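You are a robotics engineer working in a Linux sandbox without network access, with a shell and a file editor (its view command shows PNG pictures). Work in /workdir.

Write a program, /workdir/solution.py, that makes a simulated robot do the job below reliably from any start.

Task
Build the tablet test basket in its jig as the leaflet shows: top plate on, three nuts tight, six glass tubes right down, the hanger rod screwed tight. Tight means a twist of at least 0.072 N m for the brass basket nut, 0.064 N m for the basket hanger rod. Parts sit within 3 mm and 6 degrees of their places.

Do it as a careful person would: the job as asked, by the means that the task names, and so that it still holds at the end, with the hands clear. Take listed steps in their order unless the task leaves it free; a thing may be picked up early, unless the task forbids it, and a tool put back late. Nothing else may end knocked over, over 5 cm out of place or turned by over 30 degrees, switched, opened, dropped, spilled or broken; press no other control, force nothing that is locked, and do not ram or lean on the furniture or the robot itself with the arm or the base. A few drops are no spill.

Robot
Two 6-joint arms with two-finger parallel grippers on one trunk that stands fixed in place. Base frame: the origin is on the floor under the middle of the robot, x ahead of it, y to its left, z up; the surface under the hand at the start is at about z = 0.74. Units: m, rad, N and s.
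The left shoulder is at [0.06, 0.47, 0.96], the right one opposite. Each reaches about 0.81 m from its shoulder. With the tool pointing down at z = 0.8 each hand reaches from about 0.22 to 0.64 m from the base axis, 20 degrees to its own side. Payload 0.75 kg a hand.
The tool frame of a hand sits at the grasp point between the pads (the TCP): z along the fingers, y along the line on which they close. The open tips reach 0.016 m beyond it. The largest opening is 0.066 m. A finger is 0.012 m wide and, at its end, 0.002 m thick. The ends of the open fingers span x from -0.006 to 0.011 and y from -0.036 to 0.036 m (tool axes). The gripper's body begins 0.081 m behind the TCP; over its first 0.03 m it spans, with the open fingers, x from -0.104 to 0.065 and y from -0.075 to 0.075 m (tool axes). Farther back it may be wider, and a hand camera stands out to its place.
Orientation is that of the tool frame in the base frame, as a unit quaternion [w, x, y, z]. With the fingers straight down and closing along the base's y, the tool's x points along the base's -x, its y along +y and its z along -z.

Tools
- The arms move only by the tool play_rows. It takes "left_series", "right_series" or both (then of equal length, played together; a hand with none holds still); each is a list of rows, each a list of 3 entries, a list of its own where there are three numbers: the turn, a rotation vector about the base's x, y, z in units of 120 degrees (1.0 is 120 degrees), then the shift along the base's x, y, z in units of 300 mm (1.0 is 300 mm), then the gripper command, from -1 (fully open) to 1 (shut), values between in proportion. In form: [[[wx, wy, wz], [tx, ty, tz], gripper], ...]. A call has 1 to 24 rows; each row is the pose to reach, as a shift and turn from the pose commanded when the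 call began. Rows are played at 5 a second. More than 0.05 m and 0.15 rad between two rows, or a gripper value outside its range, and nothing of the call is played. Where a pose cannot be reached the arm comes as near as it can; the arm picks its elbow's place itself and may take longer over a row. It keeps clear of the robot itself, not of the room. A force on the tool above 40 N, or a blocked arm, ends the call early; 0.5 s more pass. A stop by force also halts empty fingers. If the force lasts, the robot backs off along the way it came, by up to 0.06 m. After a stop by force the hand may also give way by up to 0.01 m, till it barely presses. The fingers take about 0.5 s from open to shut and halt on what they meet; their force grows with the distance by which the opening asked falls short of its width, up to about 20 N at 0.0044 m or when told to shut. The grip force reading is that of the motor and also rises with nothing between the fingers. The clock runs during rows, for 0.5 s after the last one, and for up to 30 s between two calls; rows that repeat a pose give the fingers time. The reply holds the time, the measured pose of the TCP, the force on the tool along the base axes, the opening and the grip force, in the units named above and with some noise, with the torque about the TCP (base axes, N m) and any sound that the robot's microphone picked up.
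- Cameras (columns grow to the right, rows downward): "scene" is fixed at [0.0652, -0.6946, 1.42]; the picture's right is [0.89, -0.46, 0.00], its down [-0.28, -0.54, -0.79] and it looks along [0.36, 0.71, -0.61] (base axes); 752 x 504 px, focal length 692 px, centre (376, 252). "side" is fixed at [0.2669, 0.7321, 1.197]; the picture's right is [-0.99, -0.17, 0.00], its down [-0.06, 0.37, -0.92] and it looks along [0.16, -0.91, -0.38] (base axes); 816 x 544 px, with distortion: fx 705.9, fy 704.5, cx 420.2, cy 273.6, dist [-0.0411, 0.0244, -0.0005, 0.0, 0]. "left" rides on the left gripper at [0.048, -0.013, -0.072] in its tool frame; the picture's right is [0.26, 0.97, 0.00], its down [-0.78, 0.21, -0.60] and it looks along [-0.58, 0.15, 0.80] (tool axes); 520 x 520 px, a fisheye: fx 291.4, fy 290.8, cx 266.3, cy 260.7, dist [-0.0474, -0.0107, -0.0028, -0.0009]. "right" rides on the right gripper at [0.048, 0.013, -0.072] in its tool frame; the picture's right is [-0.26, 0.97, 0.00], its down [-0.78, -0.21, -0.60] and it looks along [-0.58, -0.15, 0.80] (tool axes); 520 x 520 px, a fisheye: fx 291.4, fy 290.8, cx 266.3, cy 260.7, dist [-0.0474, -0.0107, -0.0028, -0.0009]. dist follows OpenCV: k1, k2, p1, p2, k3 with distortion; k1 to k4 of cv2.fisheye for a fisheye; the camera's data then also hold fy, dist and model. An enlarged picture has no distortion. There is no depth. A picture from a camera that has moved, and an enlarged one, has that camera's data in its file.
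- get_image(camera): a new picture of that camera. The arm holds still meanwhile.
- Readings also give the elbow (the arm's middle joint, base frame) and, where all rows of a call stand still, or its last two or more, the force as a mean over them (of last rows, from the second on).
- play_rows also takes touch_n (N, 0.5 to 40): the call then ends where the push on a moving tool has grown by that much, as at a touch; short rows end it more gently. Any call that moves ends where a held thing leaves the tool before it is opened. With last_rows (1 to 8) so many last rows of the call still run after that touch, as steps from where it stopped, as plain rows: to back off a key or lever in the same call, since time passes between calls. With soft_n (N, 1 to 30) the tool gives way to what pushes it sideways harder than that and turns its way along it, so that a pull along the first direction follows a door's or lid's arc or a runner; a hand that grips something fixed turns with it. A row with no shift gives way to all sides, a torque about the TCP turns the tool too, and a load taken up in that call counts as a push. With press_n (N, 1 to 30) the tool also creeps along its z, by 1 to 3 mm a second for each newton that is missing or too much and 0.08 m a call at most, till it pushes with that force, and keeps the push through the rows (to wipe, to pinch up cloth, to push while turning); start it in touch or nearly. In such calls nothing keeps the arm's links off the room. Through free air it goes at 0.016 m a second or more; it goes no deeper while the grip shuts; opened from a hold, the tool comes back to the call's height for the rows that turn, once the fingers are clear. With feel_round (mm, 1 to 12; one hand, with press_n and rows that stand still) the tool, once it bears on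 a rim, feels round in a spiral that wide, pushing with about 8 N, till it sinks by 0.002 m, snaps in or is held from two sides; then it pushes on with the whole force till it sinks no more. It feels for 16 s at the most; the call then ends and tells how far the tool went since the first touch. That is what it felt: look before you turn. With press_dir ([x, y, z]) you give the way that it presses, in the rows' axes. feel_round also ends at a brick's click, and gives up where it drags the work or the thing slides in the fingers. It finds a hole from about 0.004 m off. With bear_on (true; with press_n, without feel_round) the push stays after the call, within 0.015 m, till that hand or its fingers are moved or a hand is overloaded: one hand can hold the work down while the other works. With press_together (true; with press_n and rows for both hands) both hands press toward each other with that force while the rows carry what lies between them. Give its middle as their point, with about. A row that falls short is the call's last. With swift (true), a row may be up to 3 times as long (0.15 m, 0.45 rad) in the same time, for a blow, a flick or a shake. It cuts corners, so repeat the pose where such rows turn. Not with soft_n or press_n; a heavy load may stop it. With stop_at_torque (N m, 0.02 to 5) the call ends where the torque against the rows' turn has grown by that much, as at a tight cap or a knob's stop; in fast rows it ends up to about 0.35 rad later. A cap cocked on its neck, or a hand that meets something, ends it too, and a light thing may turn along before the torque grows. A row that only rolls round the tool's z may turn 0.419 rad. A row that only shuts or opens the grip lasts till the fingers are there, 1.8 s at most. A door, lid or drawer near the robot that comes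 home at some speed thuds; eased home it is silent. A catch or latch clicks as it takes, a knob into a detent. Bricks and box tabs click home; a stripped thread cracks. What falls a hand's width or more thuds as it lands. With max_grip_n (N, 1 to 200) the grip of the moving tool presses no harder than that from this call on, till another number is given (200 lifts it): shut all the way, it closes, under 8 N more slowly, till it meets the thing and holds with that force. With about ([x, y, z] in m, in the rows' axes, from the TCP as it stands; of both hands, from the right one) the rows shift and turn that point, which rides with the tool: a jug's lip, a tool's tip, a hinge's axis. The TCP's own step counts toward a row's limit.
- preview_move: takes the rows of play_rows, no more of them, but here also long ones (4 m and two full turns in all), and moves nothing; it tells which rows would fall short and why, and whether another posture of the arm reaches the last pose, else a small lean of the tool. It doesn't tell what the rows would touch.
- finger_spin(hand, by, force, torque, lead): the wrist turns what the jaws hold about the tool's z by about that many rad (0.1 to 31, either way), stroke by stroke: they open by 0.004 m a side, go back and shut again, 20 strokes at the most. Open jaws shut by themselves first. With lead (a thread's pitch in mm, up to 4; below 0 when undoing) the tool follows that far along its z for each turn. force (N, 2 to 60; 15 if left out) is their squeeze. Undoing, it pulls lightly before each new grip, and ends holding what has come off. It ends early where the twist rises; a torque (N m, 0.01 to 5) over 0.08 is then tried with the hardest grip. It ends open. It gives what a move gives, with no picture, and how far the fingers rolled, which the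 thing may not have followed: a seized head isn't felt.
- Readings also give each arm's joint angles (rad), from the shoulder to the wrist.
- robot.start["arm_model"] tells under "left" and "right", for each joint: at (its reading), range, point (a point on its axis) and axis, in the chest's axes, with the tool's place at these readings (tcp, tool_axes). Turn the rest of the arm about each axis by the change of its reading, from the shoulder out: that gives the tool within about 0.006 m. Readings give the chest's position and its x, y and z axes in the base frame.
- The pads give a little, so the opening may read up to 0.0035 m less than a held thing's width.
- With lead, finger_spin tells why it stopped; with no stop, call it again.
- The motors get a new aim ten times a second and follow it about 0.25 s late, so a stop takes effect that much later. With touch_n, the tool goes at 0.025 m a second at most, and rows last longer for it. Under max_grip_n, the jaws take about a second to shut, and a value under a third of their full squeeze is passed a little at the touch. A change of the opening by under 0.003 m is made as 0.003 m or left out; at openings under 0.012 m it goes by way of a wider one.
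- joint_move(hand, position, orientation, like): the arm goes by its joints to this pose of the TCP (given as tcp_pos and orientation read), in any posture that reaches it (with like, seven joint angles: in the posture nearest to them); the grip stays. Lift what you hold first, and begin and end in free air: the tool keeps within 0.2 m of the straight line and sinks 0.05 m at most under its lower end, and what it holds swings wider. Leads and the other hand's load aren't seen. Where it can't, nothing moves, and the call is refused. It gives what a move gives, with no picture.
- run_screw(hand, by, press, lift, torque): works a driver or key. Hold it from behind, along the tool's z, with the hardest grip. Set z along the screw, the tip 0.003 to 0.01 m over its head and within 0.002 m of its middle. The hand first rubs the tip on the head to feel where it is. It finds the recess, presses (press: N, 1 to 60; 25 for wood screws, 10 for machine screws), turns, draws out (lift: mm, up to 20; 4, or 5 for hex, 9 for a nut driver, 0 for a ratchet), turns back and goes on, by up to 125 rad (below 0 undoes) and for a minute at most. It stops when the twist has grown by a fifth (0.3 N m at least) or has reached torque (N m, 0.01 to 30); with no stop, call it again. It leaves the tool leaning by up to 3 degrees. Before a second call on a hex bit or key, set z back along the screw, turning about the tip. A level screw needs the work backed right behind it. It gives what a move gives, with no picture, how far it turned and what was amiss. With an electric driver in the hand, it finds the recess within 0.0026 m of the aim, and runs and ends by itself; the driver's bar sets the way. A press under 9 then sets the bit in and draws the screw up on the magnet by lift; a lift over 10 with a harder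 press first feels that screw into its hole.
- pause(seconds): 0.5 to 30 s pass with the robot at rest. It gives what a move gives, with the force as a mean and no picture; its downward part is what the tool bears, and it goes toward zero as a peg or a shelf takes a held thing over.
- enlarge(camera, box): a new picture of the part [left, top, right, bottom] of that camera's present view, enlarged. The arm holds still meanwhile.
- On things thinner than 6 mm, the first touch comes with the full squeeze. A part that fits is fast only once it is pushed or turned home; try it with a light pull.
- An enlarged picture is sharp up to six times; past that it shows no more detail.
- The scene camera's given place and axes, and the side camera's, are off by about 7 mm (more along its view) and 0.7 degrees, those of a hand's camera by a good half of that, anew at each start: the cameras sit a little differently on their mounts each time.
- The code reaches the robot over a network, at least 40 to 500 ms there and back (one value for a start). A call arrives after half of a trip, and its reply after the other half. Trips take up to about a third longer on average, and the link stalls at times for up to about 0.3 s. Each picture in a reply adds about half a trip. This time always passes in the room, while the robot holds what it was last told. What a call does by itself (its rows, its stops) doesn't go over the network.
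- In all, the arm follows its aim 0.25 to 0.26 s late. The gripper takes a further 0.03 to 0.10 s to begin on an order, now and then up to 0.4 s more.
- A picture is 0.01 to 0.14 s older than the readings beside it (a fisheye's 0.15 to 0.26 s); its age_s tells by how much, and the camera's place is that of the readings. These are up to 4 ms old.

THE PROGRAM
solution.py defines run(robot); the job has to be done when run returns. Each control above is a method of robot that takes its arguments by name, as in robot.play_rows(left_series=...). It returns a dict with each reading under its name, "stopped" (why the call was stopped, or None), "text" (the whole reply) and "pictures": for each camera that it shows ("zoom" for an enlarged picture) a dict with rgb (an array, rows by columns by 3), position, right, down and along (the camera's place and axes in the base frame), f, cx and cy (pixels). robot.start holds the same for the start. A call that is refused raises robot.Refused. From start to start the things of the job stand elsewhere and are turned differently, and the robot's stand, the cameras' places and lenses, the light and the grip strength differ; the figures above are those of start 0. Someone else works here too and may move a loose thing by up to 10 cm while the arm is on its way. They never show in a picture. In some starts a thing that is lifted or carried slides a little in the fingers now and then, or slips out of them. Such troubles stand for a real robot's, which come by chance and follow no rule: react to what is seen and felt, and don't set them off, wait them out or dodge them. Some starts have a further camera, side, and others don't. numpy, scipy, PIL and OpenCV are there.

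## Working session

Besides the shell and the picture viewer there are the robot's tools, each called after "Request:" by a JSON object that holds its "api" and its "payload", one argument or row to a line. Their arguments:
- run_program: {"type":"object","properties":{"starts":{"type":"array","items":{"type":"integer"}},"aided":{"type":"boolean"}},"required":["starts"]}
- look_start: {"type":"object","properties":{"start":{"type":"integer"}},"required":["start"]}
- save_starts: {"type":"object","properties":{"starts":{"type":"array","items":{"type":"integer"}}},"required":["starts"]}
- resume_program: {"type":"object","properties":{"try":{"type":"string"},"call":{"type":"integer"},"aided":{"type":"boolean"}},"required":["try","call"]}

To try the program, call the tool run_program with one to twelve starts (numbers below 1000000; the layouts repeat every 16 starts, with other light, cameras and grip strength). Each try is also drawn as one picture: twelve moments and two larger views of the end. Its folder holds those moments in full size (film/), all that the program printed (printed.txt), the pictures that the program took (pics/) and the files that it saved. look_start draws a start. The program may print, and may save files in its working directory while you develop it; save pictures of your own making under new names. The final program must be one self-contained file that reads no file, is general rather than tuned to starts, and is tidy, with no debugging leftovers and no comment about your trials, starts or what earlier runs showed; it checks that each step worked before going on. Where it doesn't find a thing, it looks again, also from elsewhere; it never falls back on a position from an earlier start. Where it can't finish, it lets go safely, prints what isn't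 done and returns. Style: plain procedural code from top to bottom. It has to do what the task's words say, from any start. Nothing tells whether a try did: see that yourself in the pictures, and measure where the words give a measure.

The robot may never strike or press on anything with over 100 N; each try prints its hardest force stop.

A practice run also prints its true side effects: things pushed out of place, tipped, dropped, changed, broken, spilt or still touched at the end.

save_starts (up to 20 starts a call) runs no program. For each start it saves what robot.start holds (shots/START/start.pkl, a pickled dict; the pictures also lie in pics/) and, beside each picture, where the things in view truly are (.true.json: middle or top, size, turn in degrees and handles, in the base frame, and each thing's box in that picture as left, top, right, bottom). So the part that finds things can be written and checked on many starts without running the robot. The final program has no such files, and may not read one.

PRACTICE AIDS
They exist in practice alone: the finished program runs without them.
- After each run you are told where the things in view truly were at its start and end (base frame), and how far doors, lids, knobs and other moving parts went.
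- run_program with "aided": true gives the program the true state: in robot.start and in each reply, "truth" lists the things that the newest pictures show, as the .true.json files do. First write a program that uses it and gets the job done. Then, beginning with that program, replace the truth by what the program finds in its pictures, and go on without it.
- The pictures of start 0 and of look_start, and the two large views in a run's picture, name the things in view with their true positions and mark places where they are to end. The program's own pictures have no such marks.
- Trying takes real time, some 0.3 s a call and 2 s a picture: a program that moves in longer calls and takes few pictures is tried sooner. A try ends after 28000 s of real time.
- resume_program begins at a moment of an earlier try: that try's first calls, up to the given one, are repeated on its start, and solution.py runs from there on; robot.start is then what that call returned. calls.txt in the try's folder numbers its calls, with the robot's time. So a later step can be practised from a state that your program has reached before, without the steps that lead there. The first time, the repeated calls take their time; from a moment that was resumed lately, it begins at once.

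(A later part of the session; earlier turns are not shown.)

```bash
cd /workdir; cat src/f_plan.py
```

```text
# ---------------------------------------------------------------- keeping clear

PAD = np.array([0.0035, 0.0, TIP])
CLUTTER_TOP = TABLE + 0.026
PILLARS = {"jig": [((0, 0), 0.049, 0.010)] + [(post, 0.0045, STUD_TOP) for post in POSTS],
           "plate": [((0, 0), 0.049, PLATE_TOP), ((0, 0), 0.007, BOSS_TOP), ((0, 0), 0.0025, BOSS_STUD_TOP)],
           **{kind: [((0, 0), RADIUS[kind], LENGTH[kind])] for kind in ("nut", "tube", "rod")}}


def lattice(xs, ys, zs):
    return np.stack(np.meshgrid(xs, ys, zs), -1).reshape(-1, 3)


def hand_points(opening):
    """Points on the gripper in the tool's frame, and the extra room that each wants."""
    fingers = np.vstack([lattice(np.linspace(-0.0014 - 0.355 * back, 0.0084 + 0.3 * back, 3 + int(back / 0.015)),
                                 side * (opening / 2 + np.array([0.098 * back, 0.002 + 0.45 * back])), [TIP - back])
                         for side in (1, -1) for back in (0, 0.003, 0.006, 0.01, 0.015, 0.022, 0.03, 0.04, 0.055, 0.07)])
    across = np.linspace(-0.03, 0.03, 5)
    body = np.vstack([lattice([-0.035, -0.012, 0.012, 0.035], np.linspace(-0.075, 0.075, 9), [-0.081]),
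                      lattice([0.045, 0.066], across, [-0.07]), lattice([0.068], across, [-0.095]),
                      lattice(np.linspace(-0.11, -0.05, 4), across, [-0.095])])
    return np.vstack([fingers, body]), np.r_[0.08 * (TIP - fingers[:, 2]), np.full(len(body), 0.006)]


def part_points(thing):
    angles, radius = np.radians(np.arange(0, 360, 20)), RADIUS[thing["kind"]]
    ring = np.stack([radius * np.cos(angles), radius * np.sin(angles), 0 * angles], 1)
    heights = [0] if thing["kind"] == "plate" else np.linspace(0, LENGTH[thing["kind"]], 4)
    return apply(thing["pose"], np.vstack([ring + z * UP for z in heights] + [ring / 2]))


def surroundings(job, target, without=None):
    """What stands near: upright cylinders (x, y, radius, top), and the x from which the leaflet may lean away."""
    rows = []
    for thing in job["basket"] + [other for other in job["loose"] if other is not without]:
        radius = RADIUS.get(thing["kind"])
        if upright(thing):
            rows += [[*apply(thing["pose"], [*centre, 0])[:2], size, thing["pose"][2, 3] + top] for centre, size, top in PILLARS[thing["kind"]]]
        else:
            rows += [[x, y, radius, z + radius] for x, y, z in axis_points(thing)]
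    return {"pillars": np.array(rows), "free": job["free"], "leaflet": max(job["basket"][0]["pose"][0, 3] + 0.11, target[0] + 0.03)}


def room_at(free, points):
    return sample(free, ((points[..., :2] - MAP_LOW) / MAP_STEP).reshape(1, -1, 2))[0]


def clearance(around, points, extra=0.0):
    pillars = around["pillars"]
    aside = np.c_[np.linalg.norm(points[:, None, :2] - pillars[:, :2], axis=2) - pillars[:, 2], room_at(around["free"], points)]
    above = points[:, 2:] - np.r_[pillars[:, 3], CLUTTER_TOP]
    gaps = np.where((aside > 0) & (above > 0), np.hypot(aside, above), np.maximum(aside, above)).min(1)
    height = points[:, 2] - TABLE
    return float((np.minimum(gaps, np.minimum(height + 0.004, 0.7 * (height + around["leaflet"] - points[:, 0]))) - extra).min())


def reachable_near(arm, tool):
    """The joints for this pose, or for the nearest one on the way to the shoulder."""
    inward = unit((shoulder(arm["hand"]) - tool[:3, 3]) * [1, 1, 0])
    for back in np.arange(0, 0.15, 0.003):
        q = joints_for(arm, shift(*(back * inward)) @ tool)
        if q[2] > JOINT_LOW[2] - 0.06:
            break
    return q


def travel(job, arm, goal, opening=None):
    """Go up, across and down to the goal, no higher than the things on the table ask for."""
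    start = located(arm)
    around = surroundings(job, np.maximum(start[:3, 3], goal[:3, 3]))
    points, extra = hand_points(max(arm["width"], opening or 0))
    if arm["held"]:
        points = np.vstack([points, part_points(arm["held"])])
        extra = np.pad(extra, (0, len(points) - len(extra)))
    for level in np.arange(min(start[2, 3], goal[2, 3]), 1.06, 0.012):
        ups = [[reachable_near(arm, shift(z=rise) @ end) for rise in np.linspace(0, max(level - end[2, 3], 0), int(max(level - end[2, 3], 0) / 0.025) + 2)]
               for end in (start, goal)]
        across = by_joints(ups[0][-1], ups[1][-1])
        checks = np.linspace(ups[0][-1], ups[1][-1], 3 * len(across))
        if all(clearance(around, apply(located(arm, q), points), extra) > 0.013 for q in checks):
            break
    rise = ups[0][1:] + ups[0][-1:] if level > start[2, 3] else []
    if rise and opening is not None and not follow(arm, rise, hold=0):
        return False
    path = (rise if opening is None else []) + across + (ups[1][::-1] if level > goal[2, 3] else [])
    return follow(arm, path, None if opening is None else grip_for(opening))


def make_way(job, arm):
    for other in job["arms"]:
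        if other is not arm and length(located(other)[:3, 3] - resting_place(other)[:3, 3]) > 0.04:
            travel(job, other, resting_place(other), FULL_OPENING)


def survey(job):
    """Look over the whole table with both hands and list the loose parts afresh."""
    views = []
    for arm in sorted(job["arms"], key=lambda arm: abs(located(arm)[1, 3])):
        make_way(job, arm)
        side = SIDE[arm["hand"]]
        columns = side * np.array([0.08, 0.26, 0.44] if side > 0 else [0.0, 0.16, 0.32]) + job["surveys"] % 3 * 0.03 * side
        for x, tilt, order in ((0.28, 0.0, 1), (0.33, 0.3, -1), (0.45, 0.35, 1)):
            for y in columns[::order]:
                tools = [pose(aim(-yaw * side, tilt + more), (x, y, 1.02)) for yaw, more in ((0.15, 0), (0.6, 0.1), (0.7, 0.3))]
                tools = [tool for tool in tools if within_reach(joints_for(arm, tool))]
                if tools and travel(job, arm, tools[0], FULL_OPENING):
                    views += [snap(arm, [100, 55, 290, 245]), snap(arm, [230, 55, 420, 245])]
    job["surveys"] += 1
    wanted = {kind: count - len(fitted(job, kind)) for kind, count in NEEDED.items()}
    job["loose"] = find_parts(views, wanted, job["basket"])
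    job["free"] = free_table(views, job["loose"])
    return len(job["loose"]) == sum(wanted.values())


# ---------------------------------------------------------------- choosing a grasp

NEEDED = {"plate": 1, "nut": 3, "tube": 6, "rod": 1}
SPINS = np.radians(np.arange(0, 360, 10))
TILTS = np.radians([0, 10, 20, 28, 36, 44, 52, -44, -52])
GRIP_HEIGHT = {"plate": 0.0095, "nut": 0.005, "tube": TUBE_TOP - 0.011, "rod": 0.078}
GRIP_WIDTH = {"plate": 0.014, "nut": 0.0152, "tube": 0.024, "rod": 0.0218}
LEAD_IN = {"plate": STUD_TOP - SHOULDER, "nut": STUD_TOP - SHOULDER - PLATE_TOP,
           "tube": SHOULDER + PLATE_TOP + NUT_TOP - FLOOR, "rod": BOSS_STUD_TOP - BOSS_TOP}
HOVER = 0.035


def fitted(job, kind):
    return [thing for thing in job["basket"] if thing["kind"] == kind]


def open_seats(job, kind):
    """The poses in the basket that still lack a part of this kind."""
    jig = job["basket"][0]["pose"]
    places = {"plate": [(0, 0, SHOULDER)], "nut": [(*post, SHOULDER + PLATE_TOP) for post in POSTS],
              "tube": [(*socket, FLOOR) for socket in SOCKETS], "rod": [(0, 0, SHOULDER + BOSS_TOP)]}[kind]
    seats = [jig @ shift(*place) for place in places]
    return [seat for seat in seats if all(length(seat[:2, 3] - thing["pose"][:2, 3]) > 0.01 for thing in fitted(job, kind))]


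def hold_on(thing, spin, tilt):
    """The tool's pose when it grips the thing; one that lies is gripped past its axis."""
    turn = aim(spin, tilt)
    deeper = 0 if upright(thing) else 0.5 * RADIUS[thing["kind"]]
    height = GRIP_HEIGHT[thing["kind"]] + 0.003 * abs(np.sin(tilt))
    return thing["pose"] @ pose(turn, height * UP - turn @ (PAD - deeper * UP))


def posture_cost(arm, tool, rise):
    low, high = joints_for(arm, tool), joints_for(arm, shift(z=rise) @ tool)
    if not (within_reach(low) and within_reach(high)):
        return np.inf
    return (max(0.95 - min(low[2], high[2]), 0) / 0.35) ** 2 + (low[5] / 2.5) ** 2 + (low[3] / 2) ** 2


def crowding_cost(gap):
    return np.inf if gap < 0.0005 else (max(0.009 - gap, 0) / 0.004) ** 2


def grasp_costs(job, thing, rise, spare, without=None):
    """The cost of having the hand on the thing, by arm, tilt and spin, with the fingers open by spare."""
    around = surroundings(job, thing["pose"][:3, 3], without)
    points, extra = hand_points(GRIP_WIDTH[thing["kind"]] + spare)
    costs = np.full((2, len(TILTS), len(SPINS)), np.inf)
    for tilt, spin in np.ndindex(costs.shape[1:]):
        tool = hold_on(thing, SPINS[spin], TILTS[tilt])
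        if abs(tool[2, 1]) > 0.1 or tool[2, 2] > -0.55:
            continue
        postures = np.array([posture_cost(arm, tool, rise) for arm in job["arms"]])
        if postures.min() < np.inf:
            costs[:, tilt, spin] = postures + (1 + tool[2, 2]) * 4 + crowding_cost(clearance(around, apply(tool, points), extra))
    return costs


def best_pairing(kind, first, second):
    """The cheapest hold that suits both cost tables: total cost, arm, tilt, first spin, second spin."""
    period = len(SPINS) // 3 if kind == "plate" else 1
    first, second = [costs.reshape(*costs.shape[:2], -1, period) for costs in (first, second)]
    totals = first.min(2) + second.min(2)
    arm, tilt, phase = np.unravel_index(totals.argmin(), totals.shape)
    spins = [SPINS[costs[arm, tilt, :, phase].argmin() * period + phase] for costs in (first, second)]
    return totals.min(), arm, TILTS[tilt], *spins


def resting_spots(job, kind, count=4):
    """Free places on the table that both hands reach."""
    spots = lattice(np.arange(0.25, 0.46, 0.015), np.arange(-0.2, 0.21, 0.015), [TABLE])
    pillars = surroundings(job, spots[0])["pillars"]
    room = np.minimum(room_at(job["free"], spots), (np.linalg.norm(spots[:, None, :2] - pillars[:, :2], axis=2) - pillars[:, 2]).min(1) - 0.015)
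    far = np.maximum(*[np.linalg.norm(spots - shoulder(hand), axis=1) for hand in HANDS])
    chosen = []
    for index in np.argsort(far - 2 * np.minimum(room - RADIUS[kind], 0.04)):
        if len(chosen) < count and room[index] > RADIUS[kind] + 0.012 and all(length(spots[index] - spot) > 0.05 for spot in chosen):
            chosen.append(spots[index])
    return [shift(*spot) for spot in chosen]


def either_end_up(thing):
    if upright(thing) or thing["kind"] != "tube":
        return [thing]
    return [thing, {**thing, "pose": thing["pose"] @ shift(z=TUBE_TOP) @ pose(rot_y(np.pi))}]


def plan_move(job, kind):
    """The next move for a part of this kind: into the basket, or to a place from which that is easier."""
    lead = LEAD_IN[kind] + 0.012
    seats = [(seat, early, grasp_costs(job, {"kind": kind, "pose": shift(z=early) @ seat}, lead - early, 0.004) + early / 0.002)
             for seat in open_seats(job, kind) for early in ((0, 0.003, 0.006) if kind == "tube" else (0,))]
    awkward = [min(costs.min() for other, _, costs in seats if other is seat) for seat, _, _ in seats]
    seats = [entry for entry, cost in zip(seats, awkward) if cost == max(cost for cost in awkward + [0] if cost < np.inf)]
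    sources = [(thing, version, grasp_costs(job, version, HOVER, 0.012, thing))
               for thing in job["loose"] if thing["kind"] == kind for version in either_end_up(thing)]
    plans = []

    def offer(source, goal, costs, more, **details):
        cost, arm, tilt, take, put = best_pairing(kind, source[2], costs)
        plans.append({"cost": cost + more + 2 * source[0].get("failures", 0), "arm": job["arms"][arm], "thing": source[0], "version": source[1],
                      "tilt": tilt, "take": take, "goal": goal @ pose(rot_z(put - take)), **details})

    for source in sources:
        for seat, early, costs in seats if upright(source[0]) else []:
            offer(source, seat, costs, 0, final=True, early=early)
    if min([plan["cost"] for plan in plans] + [np.inf]) > 4:
        for spot in resting_spots(job, kind):
            costs = grasp_costs(job, {"kind": kind, "pose": spot}, HOVER, 0.012)
            onward = min([best_pairing(kind, costs, seat[2])[0] for seat in seats] + [np.inf])
            for source in sources:
                offer(source, spot, costs, onward + 2.5, final=False)
    plans = [plan for plan in plans if plan["cost"] < np.inf]
    return min(plans, key=lambda plan: plan["cost"]) if plans else None
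```

```bash
cd /workdir; cat src/g_hand.py src/h_screw.py src/i_run.py
```

```text
# ---------------------------------------------------------------- taking a part

def bystanders(job, thing=None):
    return job["basket"] + [other for other in job["loose"] if other is not thing]


def ball_round(thing):
    return middle(thing), np.hypot(RADIUS[thing["kind"]], LENGTH[thing["kind"]] / 2) + 0.012


def find_again(job, arm, thing):
    """The thing's pose as the hovering hand sees it, or None if it is no longer there."""
    views, others, best = [look_at(arm, *ball_round(thing))], bystanders(job, thing), (CONVINCING[thing["kind"]], None)
    for turn in (0, np.pi / 3) if thing["kind"] == "plate" else (0,):
        guess = {**thing, "pose": thing["pose"] @ pose(rot_z(turn))}
        guess = moved([guess], scan(views, [guess], others, [np.eye(4)], 0.007, 0.001))[0]
        move, share = match(views, [guess], others, freedom(guess, 0.002), 0.0015)
        if share > best[0]:
            best = (share, move @ guess["pose"])
    return best[1]


def in_hand(arm):
    return moved([arm["held"]], located(arm))[0]


def tool_for(arm, place):
    """The tool's pose that brings the held part to this place."""
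    return place @ inverse(arm["held"]["pose"])


def still_held(arm):
    return -0.0045 < arm["width"] - GRIP_WIDTH[arm["held"]["kind"]] < 0.003


def measure_held(job, arm, view):
    """Find how the part sits in the fingers, also after it has slid or swung between them."""
    thing, tool = in_hand(arm), located(arm)
    kind, axis = thing["kind"], thing["pose"][:3, 2]
    across = unit(np.cross(tool[:3, 1], axis))
    pivot = pose(np.stack([across, np.cross(axis, across), axis], 1), apply(thing["pose"], GRIP_HEIGHT[kind] * UP))
    spread = [0.01, 0.04, 0.03 * (kind == "plate"), 0.002, 0.0007, 0.001]
    slides = [shift(z=z) @ pose(rot_y(angle)) for z in (0, -0.003, -0.006) for angle in np.radians(np.arange(-15, 16, 3))]
    fits = []
    for first in (np.eye(4), scan([view], [thing], job["basket"], slides, 0.002, 0.001, pivot)):
        move, share = match([view], moved([thing], first), job["basket"], spread, 0.002, first @ pivot)
        fits.append((share - 0.05 * len(fits), move @ first))
    share, move = max(fits, key=lambda result: result[0])
    if share > CONVINCING[kind]:
        arm["held"]["pose"] = inverse(tool) @ move @ thing["pose"]
    return share > CONVINCING[kind]


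def fetch(job, plan):
    """Pick the planned part up. Returns "held", "replan" if it lies a little otherwise, or "lost"."""
    arm, thing = plan["arm"], plan["thing"]
    end_up = inverse(thing["pose"]) @ plan["version"]["pose"]
    opening = GRIP_WIDTH[thing["kind"]] + 0.012
    make_way(job, arm)
    planned = hold_on(plan["version"], plan["take"], plan["tilt"])
    if not travel(job, arm, shift(z=HOVER) @ planned, opening):
        return "lost"
    seen = find_again(job, arm, thing)
    if seen is None:
        return "lost"
    thing["pose"] = seen
    part = {**thing, "pose": seen @ end_up}
    tool = hold_on(part, plan["take"], plan["tilt"])
    if length(tool[:3, 3] - planned[:3, 3]) > 0.005 or length(rotvec(tool @ inverse(planned))) > 0.15:
        return "replan"
    glide(arm, shift(z=0.6 * HOVER) @ tool, hold=0)
    if not glide(arm, tool) or not settle(arm, tool, PAD, 0.0015, 0.0015):
        return "lost"
    to_part = inverse(located(arm)) @ part["pose"]
    set_fingers(arm, 0)
    arm["held"] = {"kind": thing["kind"], "pose": shift(y=-apply(to_part, GRIP_HEIGHT[thing["kind"]] * UP)[1]) @ to_part}
    if not still_held(arm):
        return "lost"
    job["loose"] = [other for other in job["loose"] if other is not thing]
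    if glide(arm, shift(z=HOVER) @ tool) and still_held(arm) and measure_held(job, arm, look_at(arm, *ball_round(in_hand(arm)))):
        return "held"
    return "lost"


def miss(arm, tool, point):
    return apply(located(arm), point) - apply(tool, point)


def settle(arm, tool, point, sideways, upward=0.002):
    """Aim again until this point of the tool is where the pose has it."""
    for attempt in range(6):
        off = miss(arm, tool, point)
        if length(off[:2]) < sideways * (1 + 0.2 * attempt) and abs(off[2]) < upward * (1 + 0.2 * attempt):
            return True
        glide(arm, tool, hold=0)
    return False


# ---------------------------------------------------------------- setting a part down

THREAD = {"nut": 0.0042, "rod": 0.0042}
ENTRY = {"plate": LEAD_IN["plate"], "nut": LEAD_IN["nut"], "rod": LEAD_IN["rod"], "tube": SHOULDER + PLATE_TOP - FLOOR}


def basket_move(job, views, pivot, also=()):
    """How the jig and its plate are displaced in these pictures, or None if they don't show."""
    move, share = match(views, job["basket"][:2], job["basket"][2:] + list(also), [0.006] * 3 + [0.002] * 3, 0.003, pivot)
    return move if share > 0.3 else None


def basket_views(job, arm, thing):
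    wide = look_at(arm, job["basket"][0]["pose"][:3, 3] + 0.05 * UP, 0.07)
    return [wide] if thing["kind"] == "plate" else [wide, look_at(arm, *ball_round(thing))]


def sight_seat(job, arm, seat):
    """Take basket and held part from the same place. Returns the seat's pose as this hand sees it, or None."""
    views = basket_views(job, arm, in_hand(arm))
    move = basket_move(job, views, seat, [in_hand(arm)]) if measure_held(job, arm, views[-1]) else None
    return None if move is None else move @ seat


def inspect(job, arm, thing):
    """The pose in which a part that was let go sits on the basket, or None if it isn't there."""
    views = basket_views(job, arm, thing)
    move = basket_move(job, views, thing["pose"], [thing])
    if move is None:
        return None
    spread = [0.02, 0.02, 0.02 * (thing["kind"] == "plate"), 0.002, 0.002, 0.002]
    fits = [(*match(views, moved([thing], move @ shift(z=z)), moved(job["basket"], move), spread, 0.002), z) for z in (0, 0.004)]
    better, share, z = max(fits, key=lambda result: result[1])
    return inverse(move) @ better @ move @ shift(z=z) @ thing["pose"] if share > 0.7 * CONVINCING[thing["kind"]] else None


def lower(arm, seat, height, step=0.004):
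    """Bring the held part to this height over its seat. Returns how far it stayed above that."""
    glide(arm, tool_for(arm, seat @ shift(z=height)), step)
    return (inverse(seat) @ in_hand(arm)["pose"])[2, 3] - height


def line_up(arm, seat, height, step=0.004):
    lower(arm, seat, height, step)
    return settle(arm, tool_for(arm, seat @ shift(z=height)), arm["held"]["pose"][:3, 3], 0.0007, 0.0015)


def let_go(arm, spare=0.005):
    set_fingers(arm, GRIP_WIDTH[arm["held"]["kind"]] + spare)
    arm["held"] = None
    glide(arm, shift(z=0.022) @ located(arm), 0.006)


def through_hole(job, seat):
    """A tube's seat, leaning so that it passes through the middle of the plate's hole."""
    holes = apply(job["basket"][1]["pose"], [[*socket, PLATE_TOP / 2] for socket in SOCKETS]) - seat[:3, 3]
    return pose(swing(UP, min(holes, key=length)) @ seat[:3, :3], seat[:3, 3])


def enter(job, arm, seat, seen, early):
    """One try at bringing the held part from above its seat down into it."""
    kind = arm["held"]["kind"]
    line_up(arm, seen, ENTRY[kind] + 0.0035)
    if kind in THREAD:
        lower(arm, seen, THREAD[kind] - 0.002, 0.003)
    elif lower(arm, seen, ENTRY[kind] - 0.007) > 0.004:
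        return False
    elif kind == "plate":
        lower(arm, seen, -0.001)
    else:
        for _ in range(3):
            line_up(arm, seen, 0.011, 0.008)
            if lower(arm, seen, early - 0.001, 0.003) + early - 0.001 < 0.005:
                return True
        return False
    seen = sight_seat(job, arm, seat)
    if seen is None:
        return False
    foot = (inverse(seen) @ in_hand(arm)["pose"])[:3, 3]
    return length(foot[:2]) < (0.0013 if kind in THREAD else 0.0025) and foot[2] < THREAD.get(kind, 0.002) + 0.0012


def insert(job, plan):
    """Put the held part into its seat and let go. True if it is seen to be there."""
    arm, kind = plan["arm"], plan["thing"]["kind"]
    seat = through_hole(job, plan["goal"]) if kind == "tube" else plan["goal"]
    above = seat @ shift(z=LEAD_IN[kind] + 0.008)
    travel(job, arm, tool_for(arm, above))
    for _ in range(5):
        seen = sight_seat(job, arm, seat) if still_held(arm) else None
        if seen is None:
            return False
        if enter(job, arm, seat, seen, plan["early"]):
            break
        lower(arm, seen, LEAD_IN[kind] + 0.008, 0.008)
    else:
        return False
    let_go(arm)
    thing = {"kind": kind, "pose": seat @ shift(z=THREAD.get(kind, 0))}
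    sits = inspect(job, arm, thing)
    if sits is None or length(middle({**thing, "pose": sits}) - middle(thing)) > 0.0035:
        return False
    if kind == "plate":
        thing["pose"] = pose(rot_z(heading(sits[:, 0])), [*sits[:2, 3], seat[2, 3]])
    job["basket"].append(thing)
    return True


def stand_on_table(job, arm, place):
    """Set the held part down on the table."""
    travel(job, arm, tool_for(arm, shift(z=0.02) @ place))
    if not still_held(arm) or not measure_held(job, arm, look_at(arm, *ball_round(in_hand(arm)))):
        return False
    glide(arm, tool_for(arm, shift(z=0.008) @ place))
    glide(arm, tool_for(arm, shift(z=-0.002) @ place), 0.003)
    thing = in_hand(arm)
    let_go(arm, 0.012)
    job["loose"].append({**thing, "pose": pose(place[:3, :3], [*thing["pose"][:2, 3], place[2, 3]])})
    return True


# ---------------------------------------------------------------- screwing

PITCH = 0.0007
TWIST = 0.1
STROKE_SPARE = 0.008
BEAR_DOWN = 0.0015


def plan_strokes(job, thing, seat):
    """The arm, tilt and range of spins with which the thing is best screwed down, or None."""
    rest = {**job, "basket": [other for other in job["basket"] if other is not thing]}
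    costs = grasp_costs(rest, {**thing, "pose": seat}, 0.015, STROKE_SPARE)
    step, best = SPINS[1], (np.inf, None)
    for arm, tilt, first in np.ndindex(costs.shape):
        for count in range(3, 28):
            worst = costs[arm, tilt].take(range(first, first + count + 1), mode="wrap").max()
            if worst == np.inf:
                break
            cost = 14 / (count * step) + 0.4 * worst
            if cost < best[0]:
                best = (cost, (job["arms"][arm], TILTS[tilt], (first + count) * step, first * step))
    return best[1]


def sweep(arm, thing, tilt, start, end, step):
    """The joints that carry the fingers round the thing from one (spin, height) to another."""
    count = int(abs(end[0] - start[0]) / step) + 1
    return [joints_for(arm, hold_on(moved([thing], shift(z=z))[0], spin, tilt)) for spin, z in np.linspace(start, end, count + 1)[1:]]


def regrip(arm, thing, tilt, start, end):
    """Open, swing to the other spin and shut. True if the fingers are then on the thing."""
    wide = grip_for(GRIP_WIDTH[thing["kind"]] + STROKE_SPARE)
    commands = commands_for(arm, sweep(arm, thing, tilt, start, end, 0.41 / (1 + 1.5 * abs(np.sin(tilt)))), arm["q"])
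    steps = [(arm["command"], wide)] + [(command, wide) for command in commands + commands[-1:] * 2] + [(commands[-1], 1)]
    return play(arm, steps, swift=True) and abs(arm["width"] - GRIP_WIDTH[thing["kind"]]) < 0.004


def turn(arm, thing, tilt, start, end, step):
    """Turn the gripped thing. Returns the spin that the fingers got to, and whether the twist stopped them."""
    free = follow(arm, sweep(arm, thing, tilt, start, end, step), swift=step > 0.12, stop_at_torque=TWIST)
    now = heading((inverse(thing["pose"]) @ located(arm))[:3, 1]) - np.pi / 2
    between_ends = (start[0] + end[0]) / 2
    return between_ends + wrap(now - between_ends), not free and "torque" in arm["stopped"]


def screw_down(job, thing):
    """Screw a part that sits on its thread down till it is tight."""
    kind, height = thing["kind"], THREAD[thing["kind"]]
    seat = pose(None, thing["pose"][:3, 3] - height * UP)
    strokes = plan_strokes(job, thing, seat)
    if strokes is None:
        return False
    arm, tilt, first, last = strokes
    spin = (first + last) / 2
    make_way(job, arm)
    travel(job, arm, shift(z=height + 0.02) @ hold_on({**thing, "pose": seat}, spin, tilt), GRIP_WIDTH[kind] + STROKE_SPARE)
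    move = basket_move(job, basket_views(job, arm, thing), seat)
    if move is None:
        return False
    axis = {"kind": kind, "pose": pose(None, apply(move, seat[:3, 3]))}
    glide(arm, shift(z=height) @ hold_on(axis, spin, tilt))
    stops = 0
    for _ in range(int(60 / (first - last)) + 6):
        grip_at = first if stops == 0 else first - (first - last) / 2 * (stops % 2)
        if not regrip(arm, axis, tilt, (spin, height), (grip_at, height)):
            break
        goal = last if stops == 0 else max(last, grip_at - 0.7)
        step = 0.05 if stops else (0.3 if height > 0.0012 else 0.2) / (1 + 1.5 * abs(np.sin(tilt)))
        sink = PITCH * (grip_at - goal) / (2 * np.pi)
        spin, stopped = turn(arm, axis, tilt, (grip_at, height - BEAR_DOWN), (goal, max(height - sink, 0) - BEAR_DOWN), step)
        height = max(height - PITCH * (grip_at - spin) / (2 * np.pi), 0)
        stops = stops + 1 if stopped else 0
        if stops == 3:
            break
    arm["held"] = axis
    let_go(arm, STROKE_SPARE)
    job["basket"] = [other for other in job["basket"] if other is not thing]
    sits = inspect(job, arm, {**thing, "pose": seat})
    job["basket"].append(thing)
    thing["pose"] = seat
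    thing["tight"] = stops == 3 and sits is not None and sits[2, 3] - seat[2, 3] < 0.002
    return thing["tight"]


# ---------------------------------------------------------------- the job

def prepare(job):
    for arm in job["arms"]:
        jump(arm, backward(arm["hand"], resting_place(arm)))
    for arm in job["arms"]:
        if not calibrate_arm(job, arm):
            return False
        if arm is job["arms"][0]:
            anchor_room(job, arm)
            go_high(arm, resting_place(arm))
    survey(job)
    return True


def free_hand(job, arm):
    """After a setback: set down what the hand still holds, and lift it clear."""
    if arm["held"] and still_held(arm):
        spots = resting_spots(job, arm["held"]["kind"])
        place = pose(rot_z(heading(in_hand(arm)["pose"][:, 0])), spots[0][:3, 3])
        stand_on_table(job, arm, place)
    arm["held"] = None
    set_fingers(arm, min(arm["width"] + 0.008, FULL_OPENING))
    glide(arm, shift(z=0.03) @ located(arm))


def move_one(job, kind):
    """Make one move with a part of this kind. False if the table has to be looked at again."""
    plan = plan_move(job, kind)
    if plan is None:
        return False
    arm, outcome = plan["arm"], fetch(job, plan)
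    if outcome == "replan" or outcome == "held" and (insert(job, plan) if plan["final"] else stand_on_table(job, arm, plan["goal"])):
        return True
    free_hand(job, arm)
    return False


def fit_all(job, kind):
    setbacks = 0
    for _ in range(8 * NEEDED[kind] + 8):
        for thing in fitted(job, kind):
            if kind in THREAD and not thing.get("tight") and not screw_down(job, thing):
                return False
        if len(fitted(job, kind)) == NEEDED[kind] or setbacks > 4:
            break
        if not move_one(job, kind):
            setbacks += 1
            survey(job)
    return len(fitted(job, kind)) == NEEDED[kind]


def run(robot):
    job = {"arms": [new_arm(robot, hand) for hand in HANDS], "basket": [], "loose": [], "surveys": 0,
           "free": np.zeros(MAP_SIZE[::-1], np.float32)}
    done = prepare(job) and all(fit_all(job, kind) for kind in NEEDED)
    make_way(job, None)
    print("The basket is built." if done else "Not done.")
```

```bash
cd /workdir; cat dev/build.py dev/wrap.py dev/tr.py dev/full.py dev/sm.py dev/ov.py dev/lib.py dev/common.py dev/p1.py dev/l1.py; cat /tmp/f.sh; ls runs
```

```text
import sys,glob
src=''.join(open(f).read() for f in sorted(glob.glob('/workdir/src/*.py')))
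if len(sys.argv)>1:
    src=src.replace('\ndef run(robot):','\ndef real_run(robot):')+open('/workdir/dev/wrap.py').read()+'\n'+''.join(open('/workdir/dev/'+f).read() for f in sys.argv[1:])
open('/workdir/solution.py','w').write(src); compile(src,'solution','exec'); print(src.count('\n'),'lines')


# ================= development wrapper =================
import pickle, time, os, traceback
np.set_printoptions(precision=2, suppress=True, linewidth=200)
DEV = {"n": 0, "log": [], "views": [], "time": 0, "verbose": False, "last": None}
def brief(r):
    return " / ".join(l for l in r["text"].split("\n") if l.strip() and not l.startswith(("left_", "right_", "chest", "time")))[:500]
class Proxy:
    def __init__(self, robot):
        self._r = robot; self.start = robot.start; self.Refused = robot.Refused; DEV["last"] = robot.start
    def __getattr__(self, name):
        f = getattr(self._r, name)
        def call(**kw):
            try:
                r = f(**kw)
            except self.Refused as e:
                say("  ! REFUSED", name, e); raise
            DEV["n"] += 1; DEV["time"] = r.get("time", DEV["time"])
            if "left_tcp_pos" in r: DEV["last"] = r
            if r.get("truth"): DEV["truth"] = r["truth"]
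            small = {k: v for k, v in r.items() if k != "pictures"}
            DEV["log"].append((DEV["n"], name, {k: v for k, v in kw.items() if not k.endswith("series")}, small))
            t = r.get("text", "").lower()
            if r.get("stopped") or "out of reach" in t or name == "finger_spin" or "feel_round" in kw or "sound" in t or "heard" in t:
                say("  !", name, r.get("stopped") or brief(r))
            return r
        return call
def say(*a):
    with open("dev.txt", "a") as f: print("[%d %.0fs cpu%.0f]" % (DEV["n"], DEV["time"], time.process_time()), *a, file=f)
_snap = snap
def snap(arm, box, *a):
    v = _snap(arm, box, *a); v["n"] = DEV["n"]; v["side"] = len(v["image"])
    DEV["views"].append({**{k: x for k, x in v.items() if k not in ("image", "slopes", "clear")}, "mount": arm["mount"], "hand": arm["hand"], "tag": DEV.get("tag"),
                         "held": arm["held"] and dict(arm["held"]), "tool": located(arm), "things": [dict(t) for t in DEV["job"]["basket"] + DEV["job"]["loose"]] if "job" in DEV else []})
    return v
def six(T, at=None):
    p = T[:3, 3] if at is None else apply(T, at) - at
    return np.r_[p * 1e3, np.degrees(rotvec(T))]
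_add_fix = add_fix
def add_fix(job, arm, view, seen):
    if DEV["verbose"]: say(arm["hand"], "fix", len(arm["fixes"]), six(inverse(job["basket"][0]["pose"]) @ seen))
    _add_fix(job, arm, view, seen)
_follow = follow
def follow(arm, path, *a, **k):
    ok = _follow(arm, path, *a, **k)
    DEV["log"].append((DEV["n"], "follow", arm["hand"], (path[-1], arm["q"].copy(), arm["command"].copy(), arm["way"].copy(), len(path), arm["held"] is not None)))
    return ok
_match = match
def match(views, things, others, spread, reach, pivot=None):
    move, share = _match(views, things, others, spread, reach, pivot)
    if DEV["verbose"]:
        p = things[0]["pose"] if pivot is None else pivot
        say("    match", things[0]["kind"], len(things), "share %.2f" % share, six(move, p[:3, 3]))
    if len(views) <= 2: DEV["log"].append((DEV["n"], "match", [v.get("n") for v in views], (moved(things, move), [dict(o) for o in others], share)))
    return move, share
_survey = survey
def survey(job):
    v, DEV["verbose"] = DEV["verbose"], False
    ok = _survey(job); DEV["verbose"] = v
    say("survey", ok, " ".join("%s(%.0f,%.0f%s)" % (t["kind"], *(middle(t)[:2] * 1e3), "" if upright(t) else ",lying") for t in job["loose"]))
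    return ok
def strip(job):
    return {**job, "arms": [{**a, "robot": None} for a in job["arms"]]}
def save(job, name="", extra=None):
    pickle.dump((DEV["n"], strip(job), extra), open("job_%d.pkl" % DEV["n"], "wb")); say("SAVED", name)
def restore(robot, run, n):
    DEV["n"], job, extra = pickle.load(open("/workdir/runs/%s/job_%d.pkl" % (run, n), "rb"))
    for a in job["arms"]:
        a["robot"] = robot
        if a["hand"] + "_tcp_pos" in robot.start:
            old = a["q"]; take_reading(a, robot.start); say("restored", a["hand"], (a["q"] - old) * 1e3)
    DEV["job"] = job
    return job, extra
def status(arm, tag="", frame=None):
    T = located(arm) if not arm["held"] else in_hand(arm)["pose"]
    say(tag, arm["hand"], six(T if frame is None else inverse(frame) @ T), "w %.1f" % (arm["width"] * 1e3), "g", DEV["last"][arm["hand"] + "_grasp_force"], "F", arm["force"], "M", arm["torque"])
def tell_truth(*names):
    say("   truth", [(t["name"].split()[-1], t["centre"], t["yaw"], t["tilt"], {k: v for k, v in t.items() if k not in ("name", "centre", "yaw", "tilt", "size", "box", "foot_top_z")}) for t in DEV.get("truth", []) if any(n in t["name"] for n in names)])
def run(robot):
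    try:
        main(Proxy(robot))
    except Exception:
        say(traceback.format_exc()); print(traceback.format_exc())
    say("END")
    pickle.dump((DEV["log"], DEV["views"]), open("log.pkl", "wb"))
# tracing of the main functions
def _trace(name, after=None, before=None):
    f = globals()[name]
    def g(*a, **k):
        if before: before(*a, **k)
        r = f(*a, **k)
        if after: after(r, *a, **k)
        return r
    globals()[name] = g
def tell_plan(p, job, kind):
    if p is None: say("PLAN", kind, "NONE"); return
    say("PLAN", kind, p["arm"]["hand"], "final" if p["final"] else "relay", "tilt %.0f cost %.1f" % (np.degrees(p["tilt"]), p["cost"]), "from", np.round(middle(p["thing"]) * 1e3), "to", np.round(p["goal"][:3, 3] * 1e3), p.get("early"))
def near_truth(kind):
    name = {"nut": "nut", "rod": "hanger rod", "tube": "glass", "plate": "top plate"}[kind]
    return [(t["centre"], t["yaw"], t["tilt"]) for t in DEV["last"].get("truth", DEV.get("truth", [])) if name in t["name"] and t["centre"][2] > (0.79 if kind == "tube" else 0.81)]
def shares(k):
    return ["%.2f" % l[3][2] for l in DEV["log"][-8:] if l[1] == "match"][-k:]
def checkpoint(job, *a):
    DEV["job"] = job
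    if DEV["log"] and [l for l in DEV["log"] if l[1] in ("play_rows", "enlarge", "joint_move")]: save(job)
_trace("plan_move", tell_plan)
_trace("prepare", before=lambda job: DEV.update(job=job))
_trace("move_one", lambda r, job, kind: say("move_one", r), checkpoint)
_trace("screw_down", lambda r, job, thing: say("screw_down", r, near_truth(thing["kind"])), checkpoint)
_trace("find_again", lambda r, job, arm, thing: say("  find_again", None if r is None else six(r @ inverse(thing["pose"]), middle(thing)), shares(2 if thing["kind"] == "plate" else 1)))
_trace("fetch", lambda r, job, plan: say("  fetch", r, "w %.1f" % (plan["arm"]["width"] * 1e3), "g", DEV["last"][plan["arm"]["hand"] + "_grasp_force"]))
_trace("measure_held", lambda r, job, arm, view: say("    held", r, six(inverse(DEV["old"]) @ arm["held"]["pose"]), shares(2)), lambda job, arm, view: DEV.update(old=arm["held"]["pose"]))
_trace("sight_seat", lambda r, job, arm, seat: say("    seat", None if r is None else (six(inverse(seat) @ r), "part", six(inverse(r) @ in_hand(arm)["pose"])), shares(1)))
_trace("lower", lambda r, arm, seat, height, *a: status(arm, "    lower %.1f" % (height * 1e3), seat))
_trace("settle", lambda r, arm, tool, point, *a: say("    settle", r, miss(arm, tool, point) * 1e3))
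_trace("enter", lambda r, job, arm, *a: say("  enter", r, near_truth(arm["held"]["kind"])))
_trace("inspect", lambda r, job, arm, thing: say("  inspect", None if r is None else six(inverse(thing["pose"]) @ r), shares(3), near_truth(thing["kind"])))
_trace("plan_strokes", lambda r, *a: say("STROKES", r and (r[0]["hand"], np.degrees(r[1:]))))
def _tell_stroke(r, arm, thing, tilt, start, end, *a):
    off = miss(arm, hold_on(moved([thing], shift(z=end[1]))[0], r[0] if a else end[0], tilt), PAD) * 1e3
    say("    turn" if a else "    regrip", (round(start[0] - r[0], 2), r[1]) if a else r, "h %.1f" % (end[1] * 1e3), off, "w %.1f" % (arm["width"] * 1e3), "F", arm["force"], "Mz %.2f roll %.2f" % (arm["torque"][2], arm["torque"] @ located(arm)[:3, 2]), near_truth(thing["kind"]) if a else "")
_trace("regrip", _tell_stroke); _trace("turn", _tell_stroke)
_trace("calibrate_arm", lambda r, job, arm: say("calibrated", arm["hand"], r, len(arm["fixes"])))
def main(robot):
    real_run(robot)
import sys,re
# compact summary of dev.txt
for run in sys.argv[1:]:
    print('==',run); out=[]; n=0
    for l in open('/workdir/runs/%s/dev.txt'%run):
        m=re.match(r'\[(\d+) (\d+)s cpu\d+\] +(.*)',l)
        if not m: out.append('\n'+l.rstrip()[:150]); continue
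        c,t,x=m.groups()
        if x.startswith('PLAN'):
            w=x.split(); out.append('\n%s@%s '%(c,t)+(' '.join([w[1],w[2][0].upper(),w[3],'t'+w[5],'c'+w[7]]) if len(w)>3 else x))
        elif x.startswith('STROKES'): out.append('\n%s@%s '%(c,t)+re.sub(r'array|[\[\]\(\)\']|\. *',' ',x)); n=0
        elif x.startswith('turn'): n+=1; out.append('S' if 'True' in x[:40] else '.') ; continue
        elif x.startswith('regrip False'): out.append('REGRIP!')
        elif x.startswith('fetch') and not x.startswith('fetch held'): out.append(' '+' '.join(x.split()[:4]))
        elif x.startswith('find_again None'): out.append(' notseen')
        elif x.startswith('held False') or x.startswith('seat None') or x.startswith('inspect None'): out.append(' '+' '.join(x.split()[:2]))
        elif x.startswith('enter'): out.append(' e'+x.split()[1][0])
        elif x.startswith('move_one False'): out.append(' FAIL')
        elif x.startswith('screw_down'): out.append(' '+x.split()[1])
        elif x.startswith('survey'): out.append('\n%s@%s survey %s %d'%(c,t,x.split()[1],x.count('(')))
        elif x.startswith('!') and 'torque grew' not in x: out.append(' !'+x[2:90])
        elif x.startswith(('END','Trace','NOTE')): out.append('\n%s@%s '%(c,t)+x[:200])
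    print(''.join(out).strip())
exec(open('lib.py').read())
# usage: ov.py out run:n[:raw] ...   draws view n with the matches made on it
ims=[]
for a in sys.argv[2:]:
    run,n,*raw=a.split(':'); log,views=views_of(run); n=int(n)
    v=load_view([v for v in views if v['n']==n][0]); k=720/len(v['image']); im=draw(v,k=k)
    ms=[l[3] for l in log if l[1]=='match' and n in l[2]]
    if not raw:
        for kind in {m[0][0]['kind'] for m in ms}:
            m=max([m for m in ms if m[0][0]['kind']==kind],key=lambda m:m[2])
            draw(v,outline(v,m[0],m[1]),k,im,(0,0,255) if kind!='jig' else (255,0,0),20)
    cv2.putText(im,a,(5,20),0,0.6,(0,255,255),2); ims.append(cv2.resize(im,(720,720)))
while len(ims)%min(3,len(ims)): ims.append(0*ims[0])
c=min(3,len(ims))
cv2.imwrite(sys.argv[1],np.vstack([np.hstack(ims[i:i+c]) for i in range(0,len(ims),c)]))
import glob,pickle,time,sys,json
exec(''.join(open(f).read() for f in sorted(glob.glob('/workdir/src/*.py'))))
from mont import montage
import common
np.set_printoptions(precision=2,suppress=True,linewidth=200)
def six(T,at=None):
    p=T[:3,3] if at is None else apply(T,at)-at
    return np.r_[p*1e3,np.degrees(rotvec(T))]
def prep(rgb,side=None): return cv2.GaussianBlur(cv2.resize(np.sqrt(rgb.astype(np.float32)/255),(side or len(rgb),)*2,interpolation=cv2.INTER_AREA),(0,0),0.7)
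def views_of(run):
    log,views=pickle.load(open(f'/workdir/runs/{run}/log.pkl','rb'))
    fs=sorted(glob.glob(f'/workdir/runs/{run}/pics/*_zoom.png'),key=lambda f:int(f.split('/')[-1].split('_')[0]))
    for v,f in zip(views[::-1],fs[::-1]): v['file']=f
    return log,views
def load_view(v):
    v={**v,'image':prep(cv2.imread(v['file'])[:,:,::-1],v.get('side')),'slopes':{}}

    v['clear']=clear_of_fingers(v,v['mount'],v['image'].shape[:2]); return v
def true_things(s,jig):
    T=common.truth(s%16); F=[t for t in T if t['name']=='basket frame'][0]['centre']; M=jig['pose']@shift(-F[0],-F[1],-0.756)
    K={'basket top plate':'plate','glass basket tube':'tube','brass basket nut':'nut','basket hanger rod':'rod','hanger stand':'stand'}
    return [(K[t['name']],apply(M,t['centre']),t['tilt'],t['yaw']) for t in T if t['name'] in K]
def job_of(run,name): return pickle.load(open(f'/workdir/runs/{run}/job_{name}.pkl','rb'))[1]
def draw(view,edges=None,k=2,im=None,col=(0,0,255),r=18):
    if im is None: im=cv2.resize((255*np.clip(view['image'][:,:,::-1],0,1)**1.5).astype('uint8'),None,fx=k,fy=k,interpolation=cv2.INTER_CUBIC)
    if edges is not None and len(edges):
        for p in pixels(view,edges[:,0]):
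            if np.abs(p).max()<5000: cv2.circle(im,(int(((p[0]+0.5)*k-0.5)*16),int(((p[1]+0.5)*k-0.5)*16)),r,col,-1,cv2.LINE_AA,4)
    return im
import pickle, json, glob, os, numpy as np, cv2
def load(s):
    return pickle.load(open(f'/workdir/shots/{s}/start.pkl','rb'))
def truth(s):
    out=[]
    for f in sorted(glob.glob(f'/workdir/shots/{s}/pics/*.true.json')):
        for t in json.load(open(f))['things']:
            if not any(o['name']==t['name'] and o['centre']==t['centre'] for o in out): out.append(t)
    return out
exec(open('lib.py').read())
# planner check on true layouts
def fake(s):
    jigc=[t for t in common.truth(s) if t['name']=='basket frame'][0]['centre']; jig={'kind':'jig','pose':shift(jigc[0],jigc[1],0.756)}
    loose=[]
    for k,c,tilt,yaw in true_things(s,jig):
        if k=='stand': continue
        if tilt<10: P=pose(rot_z(np.radians(yaw+90)),c)
        else: P=shift(*c)@lying(np.radians({0:-179,2:0,4:0,10:90,14:0,1:72,9:-90}[s] if s in(1,9) else yaw+90),np.radians(90-tilt))
        loose.append({'kind':k,'pose':P@shift(z=-LENGTH[k]/2)})
    free=np.ones(MAP_SIZE[::-1],np.uint8)
    def box(c,hx,hy,yaw): cv2.fillConvexPoly(free,np.round((np.array([c[:2]+rot_z(yaw)[:2,:2]@[a*hx,b*hy] for a,b in((1,1),(1,-1),(-1,-1),(-1,1))])-MAP_LOW)/MAP_STEP).astype(int),0)
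    box(np.array(jigc),0.064,0.064,0); box(np.array(jigc),0.012,0.09,0); box(np.array([0.17,0]),0.04,1,0)
    for t in common.truth(s):
        if 'board' in t['name']: box(np.array(t['centre']),0.08,0.058,np.radians(t['yaw']))
        if 'stand' in t['name']: box(np.array(t['centre']),0.026,0.026,0)
    return {'arms':[{'hand':h,'error':np.zeros(15)} for h in HANDS],'basket':[jig],'loose':loose,'free':cv2.distanceTransform(free,cv2.DIST_L2,5)*MAP_STEP}
if __name__=='__main__':
  for s in map(int,sys.argv[1:]):
    job=fake(s); out=[]; t=time.time()
    for kind,n in NEEDED.items():
        while len(fitted(job,kind))<n:
            p=plan_move(job,kind)
            if p is None: out.append(kind+':NONE'); break
            out.append('%s%s%s t%d c%.0f%s'%(kind[0],'' if p['final'] else '~',p['arm']['hand'][0].upper(),round(np.degrees(p['tilt'])),p['cost'],' e%d'%(p['early']*1e3) if p.get('early') else ''))
            job['loose']=[x for x in job['loose'] if x is not p['thing']]
            job['basket' if p['final'] else 'loose'].append({'kind':kind,'pose':p['goal']})
            if len(out)>25: break
    print(s,'%.0fs'%(time.time()-t),' | '.join(out),flush=True)
exec(open('lib.py').read())
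D=[]
for s in (5,7,12,13,3,6):
    log,_=pickle.load(open(f'../runs/019_start{s}/log.pkl','rb'))
    calls={l[0]:l for l in log if l[1]=='play_rows'}
    prev={}
    for l in log:
        if l[1] in('play_rows','joint_move'):
            pass
        if l[1]=='follow' and l[0] in calls:
            c=calls[l[0]]; tgt,q,cmd,way,n,held=l[3]; h=l[2]
            D.append(dict(s=s,n=l[0],h=h,tgt=tgt,q=q,cmd=cmd,way=way,len=n,held=held,F=np.array(c[3][h+'_wrist_force']),opt=c[2],q0=prev.get(h,q),t=c[3]['time']))
        if l[1] in('play_rows','joint_move'):
            last=l
        if l[1]=='follow': prev[l[2]]=l[3][1]
pickle.dump(D,open('/tmp/D.pkl','wb'))
D=[d for d in D if not d['opt'] and abs(d['F'][2])<4.5]
print(len(D))
for s in (5,7,12,13,3,6):
  for h in HANDS:
    E=[d for d in D if d['s']==s and d['h']==h]
    if len(E)<30: continue
    r=np.array([d['q']-d['tgt'] for d in E])*1e3; w=np.array([d['way'] for d in E])
    e=np.array([apply(forward(h,d['q']),PAD)-apply(forward(h,d['tgt']),PAD) for d in E])*1e3
    ok=np.abs(e).max(1)<6
    print(s,h[0],len(E),ok.sum(),'bias',np.array([(np.median(r[ok&(w[:,j]>0),j])+np.median(r[ok&(w[:,j]<0),j]))/2 for j in range(6)]),'dir',np.array([(np.median(r[ok&(w[:,j]>0),j])-np.median(r[ok&(w[:,j]<0),j]))/2 for j in range(6)]),'sd',r[ok].std(0),'xyz',e[ok].mean(0),e[ok].std(0))
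f () 
{ 
    awk -v a=$2 -v b=$3 '{n=substr($1,2)+0; if(n>=a&&n<=b) print}' $1/dev.txt | grep -v SAVED | sed -E 's/ cpu[0-9]+//; s/array//g; s/ +/ /g; s/ M \[.*//; s/w [0-9.]+ g [0-9.]+//' | cut -c1-${4:-150}
}
002_start0
003_start0
004_start0
005_start12
005_start5
005_start7
006_start5
007_start1
007_start11
007_start4
007_start7
008_start0
008_start1
008_start4
008_start5
009_start5
010_start5
011_start5
012_start0
012_start1
012_start10
012_start13
012_start6
012_start9
013_start0
013_start1
013_start5
014_start5
015_start5
016_start5
017_start5
018_start5
019_start12
019_start13
019_start3
019_start5
019_start6
019_start7
```

```bash
cd /workdir; python3 dev/sm.py 019_start5 019_start7 019_start12 019_start13 019_start3 019_start6; ls runs/019_start5
```

```text
== 019_start5
100@106 survey True 11
100@106 plate L final t0 c0.0 eT
123@138 nut L final t0 c1.0 eT
146@163 STROKES   left ,      0 , 450 , 180    ........SSS True
182@260 nut L final t0 c1.0 eT
203@283 STROKES   left ,      0 , 450 , 180    ........SSS True
239@384 nut L final t0 c1.1 eT
260@407 STROKES   left ,      0 , 440 , 170    ........SSS True
296@505 tube L final t10 c3.7 eT
321@540 tube L final t20 c4.4 eT
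340@568 tube L final t28 c5.3 eT
371@605 tube L final t44 c7.1 eT
392@636 tube R relay t0 c5.8
408@666 tube L final t10 c3.3 eT
432@698 tube R relay t0 c7.6
450@725 tube L final t0 c5.1 eT FAIL
528@806 survey False 1
528@806 PLAN tube NONE FAIL
583@867 survey False 1
583@867 PLAN tube NONE FAIL
639@934 survey False 1
639@934 PLAN tube NONE FAIL
695@998 survey False 1
695@998 PLAN tube NONE FAIL
751@1062 survey False 1
752@1078 END
== 019_start7
100@161 survey True 11
100@161 plate R final t28 c1.3 eT
118@203 nut L final t20 c1.9 eF eT
150@253 STROKES   right ,      0 , 550 , 280    ........SSS True
186@374 nut L final t28 c3.3 notseen fetch lost w 27.6 FAIL
249@478 survey True 9
249@478 nut R final t20 c2.8 eT
268@514 STROKES   right ,     10 , 490 , 320    ............SSS True
310@652 nut L final t28 c3.2 eT
330@688 STROKES   right ,      0 , 540 , 270    ........SS.SSS True
374@831 tube R final t20 c4.6 eT
397@876 tube R final t10 c4.3 eT
420@922 tube R final t10 c4.3 eF eT
458@991 tube R final t28 c4.5 eF eF eF eF eT
557@1149 tube R final t10 c3.3 eT
577@1185 tube R final t0 c4.1 eT FAIL
659@1308 survey False 1
659@1308 PLAN tube NONE FAIL
715@1405 survey False 1
715@1405 PLAN tube NONE FAIL
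771@1501 survey False 1
771@1501 PLAN tube NONE FAIL
827@1598 survey False 1
827@1598 PLAN tube NONE FAIL
883@1694 survey False 1
884@1714 END
== 019_start12
100@137 survey True 11
100@137 plate L final t10 c0.2 eT
118@171 nut L final t10 c1.9 eT
140@204 STROKES   left ,     28 , 380 , 240    ...............SSS True
188@379 nut L final t10 c1.9 eF eT
221@421 STROKES   right ,     10 , 490 , 330    .............SSS True
265@564 nut L final t20 c2.2 eT
292@603 STROKES   left ,      0 , 440 , 170    ........SSS True
328@707 tube R final t28 c4.6 eT
358@755 tube L final t28 c4.6 eF eF eT
410@836 tube R final t20 c4.0 eT
439@882 tube R final t20 c6.9 eF eF eT FAIL
542@1011 survey False 3
542@1011 tube R final t20 c6.9 eF eF held False seat None FAIL
639@1156 survey False 3
639@1156 tube L final t20 c6.6 eF held False seat None FAIL
723@1286 survey False 3
723@1286 tube L final t20 c6.6 eF eF eF eF eF FAIL
850@1468 survey True 4
850@1468 tube L final t20 c6.6 eF eF held False seat None FAIL
946@1611 survey False 3
947@1629 END
== 019_start13
101@154 survey True 11
101@154 plate R final t20 c0.6 eT
120@194 nut L final t28 c3.1 eF eT
151@241 STROKES   right ,     36 , 460 , 350    ....................SSS True
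209@459 nut L final t10 c1.6 eT
234@500 STROKES   left ,     28 , 380 , 240    ...............SSS True
282@682 nut L final t28 c3.3 eF eT
319@735 STROKES   right ,      0 , 540 , 270    ........S.SSS True
360@864 tube L final t36 c5.5 !play_rows stopped in row 5 (left hand): the held thing left the tool; the commanded pose fetch lost w 0.0 FAIL
428@972 survey True 7
428@972 tube L final t36 c5.5 eT
451@1020 tube R final t28 c4.7 eF eF eF eF eF FAIL
579@1215 survey True 6
579@1215 tube R final t28 c4.7 eF eF eF eT inspect None FAIL
700@1396 survey False 5
700@1396 tube R final t28 c4.7 eF eF eF eF eF FAIL
830@1618 survey False 5
830@1618 tube R final t28 c4.7 eF eF eF eF eF FAIL
960@1843 survey False 5
961@1863 END
== 019_start3
101@131 survey True 11
101@131 plate L final t0 c0.1 eT
120@164 nut L final t10 c1.3 eT
140@192 STROKES   left ,      0 , 460 , 190    ........S.SSS True
181@309 nut L final t0 c1.1 eT
205@341 STROKES   left ,      0 , 450 , 180    ........SSS True
241@446 nut L final t0 c1.2 eT
265@477 STROKES   left ,      0 , 460 , 190    ........SSS True
301@580 tube L final t20 c4.3 eT
324@619 tube L final t28 c4.5 eT
345@654 tube L final t10 c3.8 eF eT
378@700 tube L final t10 c4.3 eT FAIL
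459@800 survey False 3
459@800 tube L final t28 c4.7 eF eF eF eF eF FAIL
588@982 survey True 4
588@982 tube L final t20 c4.5 eF eF eF eF eF FAIL
716@1153 survey False 3
716@1153 tube L final t20 c4.5 eF eF eF eF eF FAIL
845@1335 survey False 3
845@1335 tube L final t20 c4.5 eF eF eF eF eF FAIL
972@1516 survey True 4
973@1522 END
== 019_start6
103@117 survey True 11
103@117 plate L final t0 c0.0 eT
119@146 nut L final t0 c1.0 eF eT
150@178 STROKES   left ,      0 , 470 , 200    ........S.S.S.S.S. False
204@337 END
calls.txt
dev.txt
film
film.png
job_100.pkl
job_123.pkl
job_146.pkl
job_182.pkl
job_203.pkl
job_239.pkl
job_260.pkl
job_296.pkl
job_321.pkl
job_340.pkl
job_371.pkl
job_392.pkl
job_408.pkl
job_432.pkl
job_450.pkl
job_528.pkl
job_583.pkl
job_639.pkl
job_695.pkl
log.pkl
pics
printed.txt
solution.py
```

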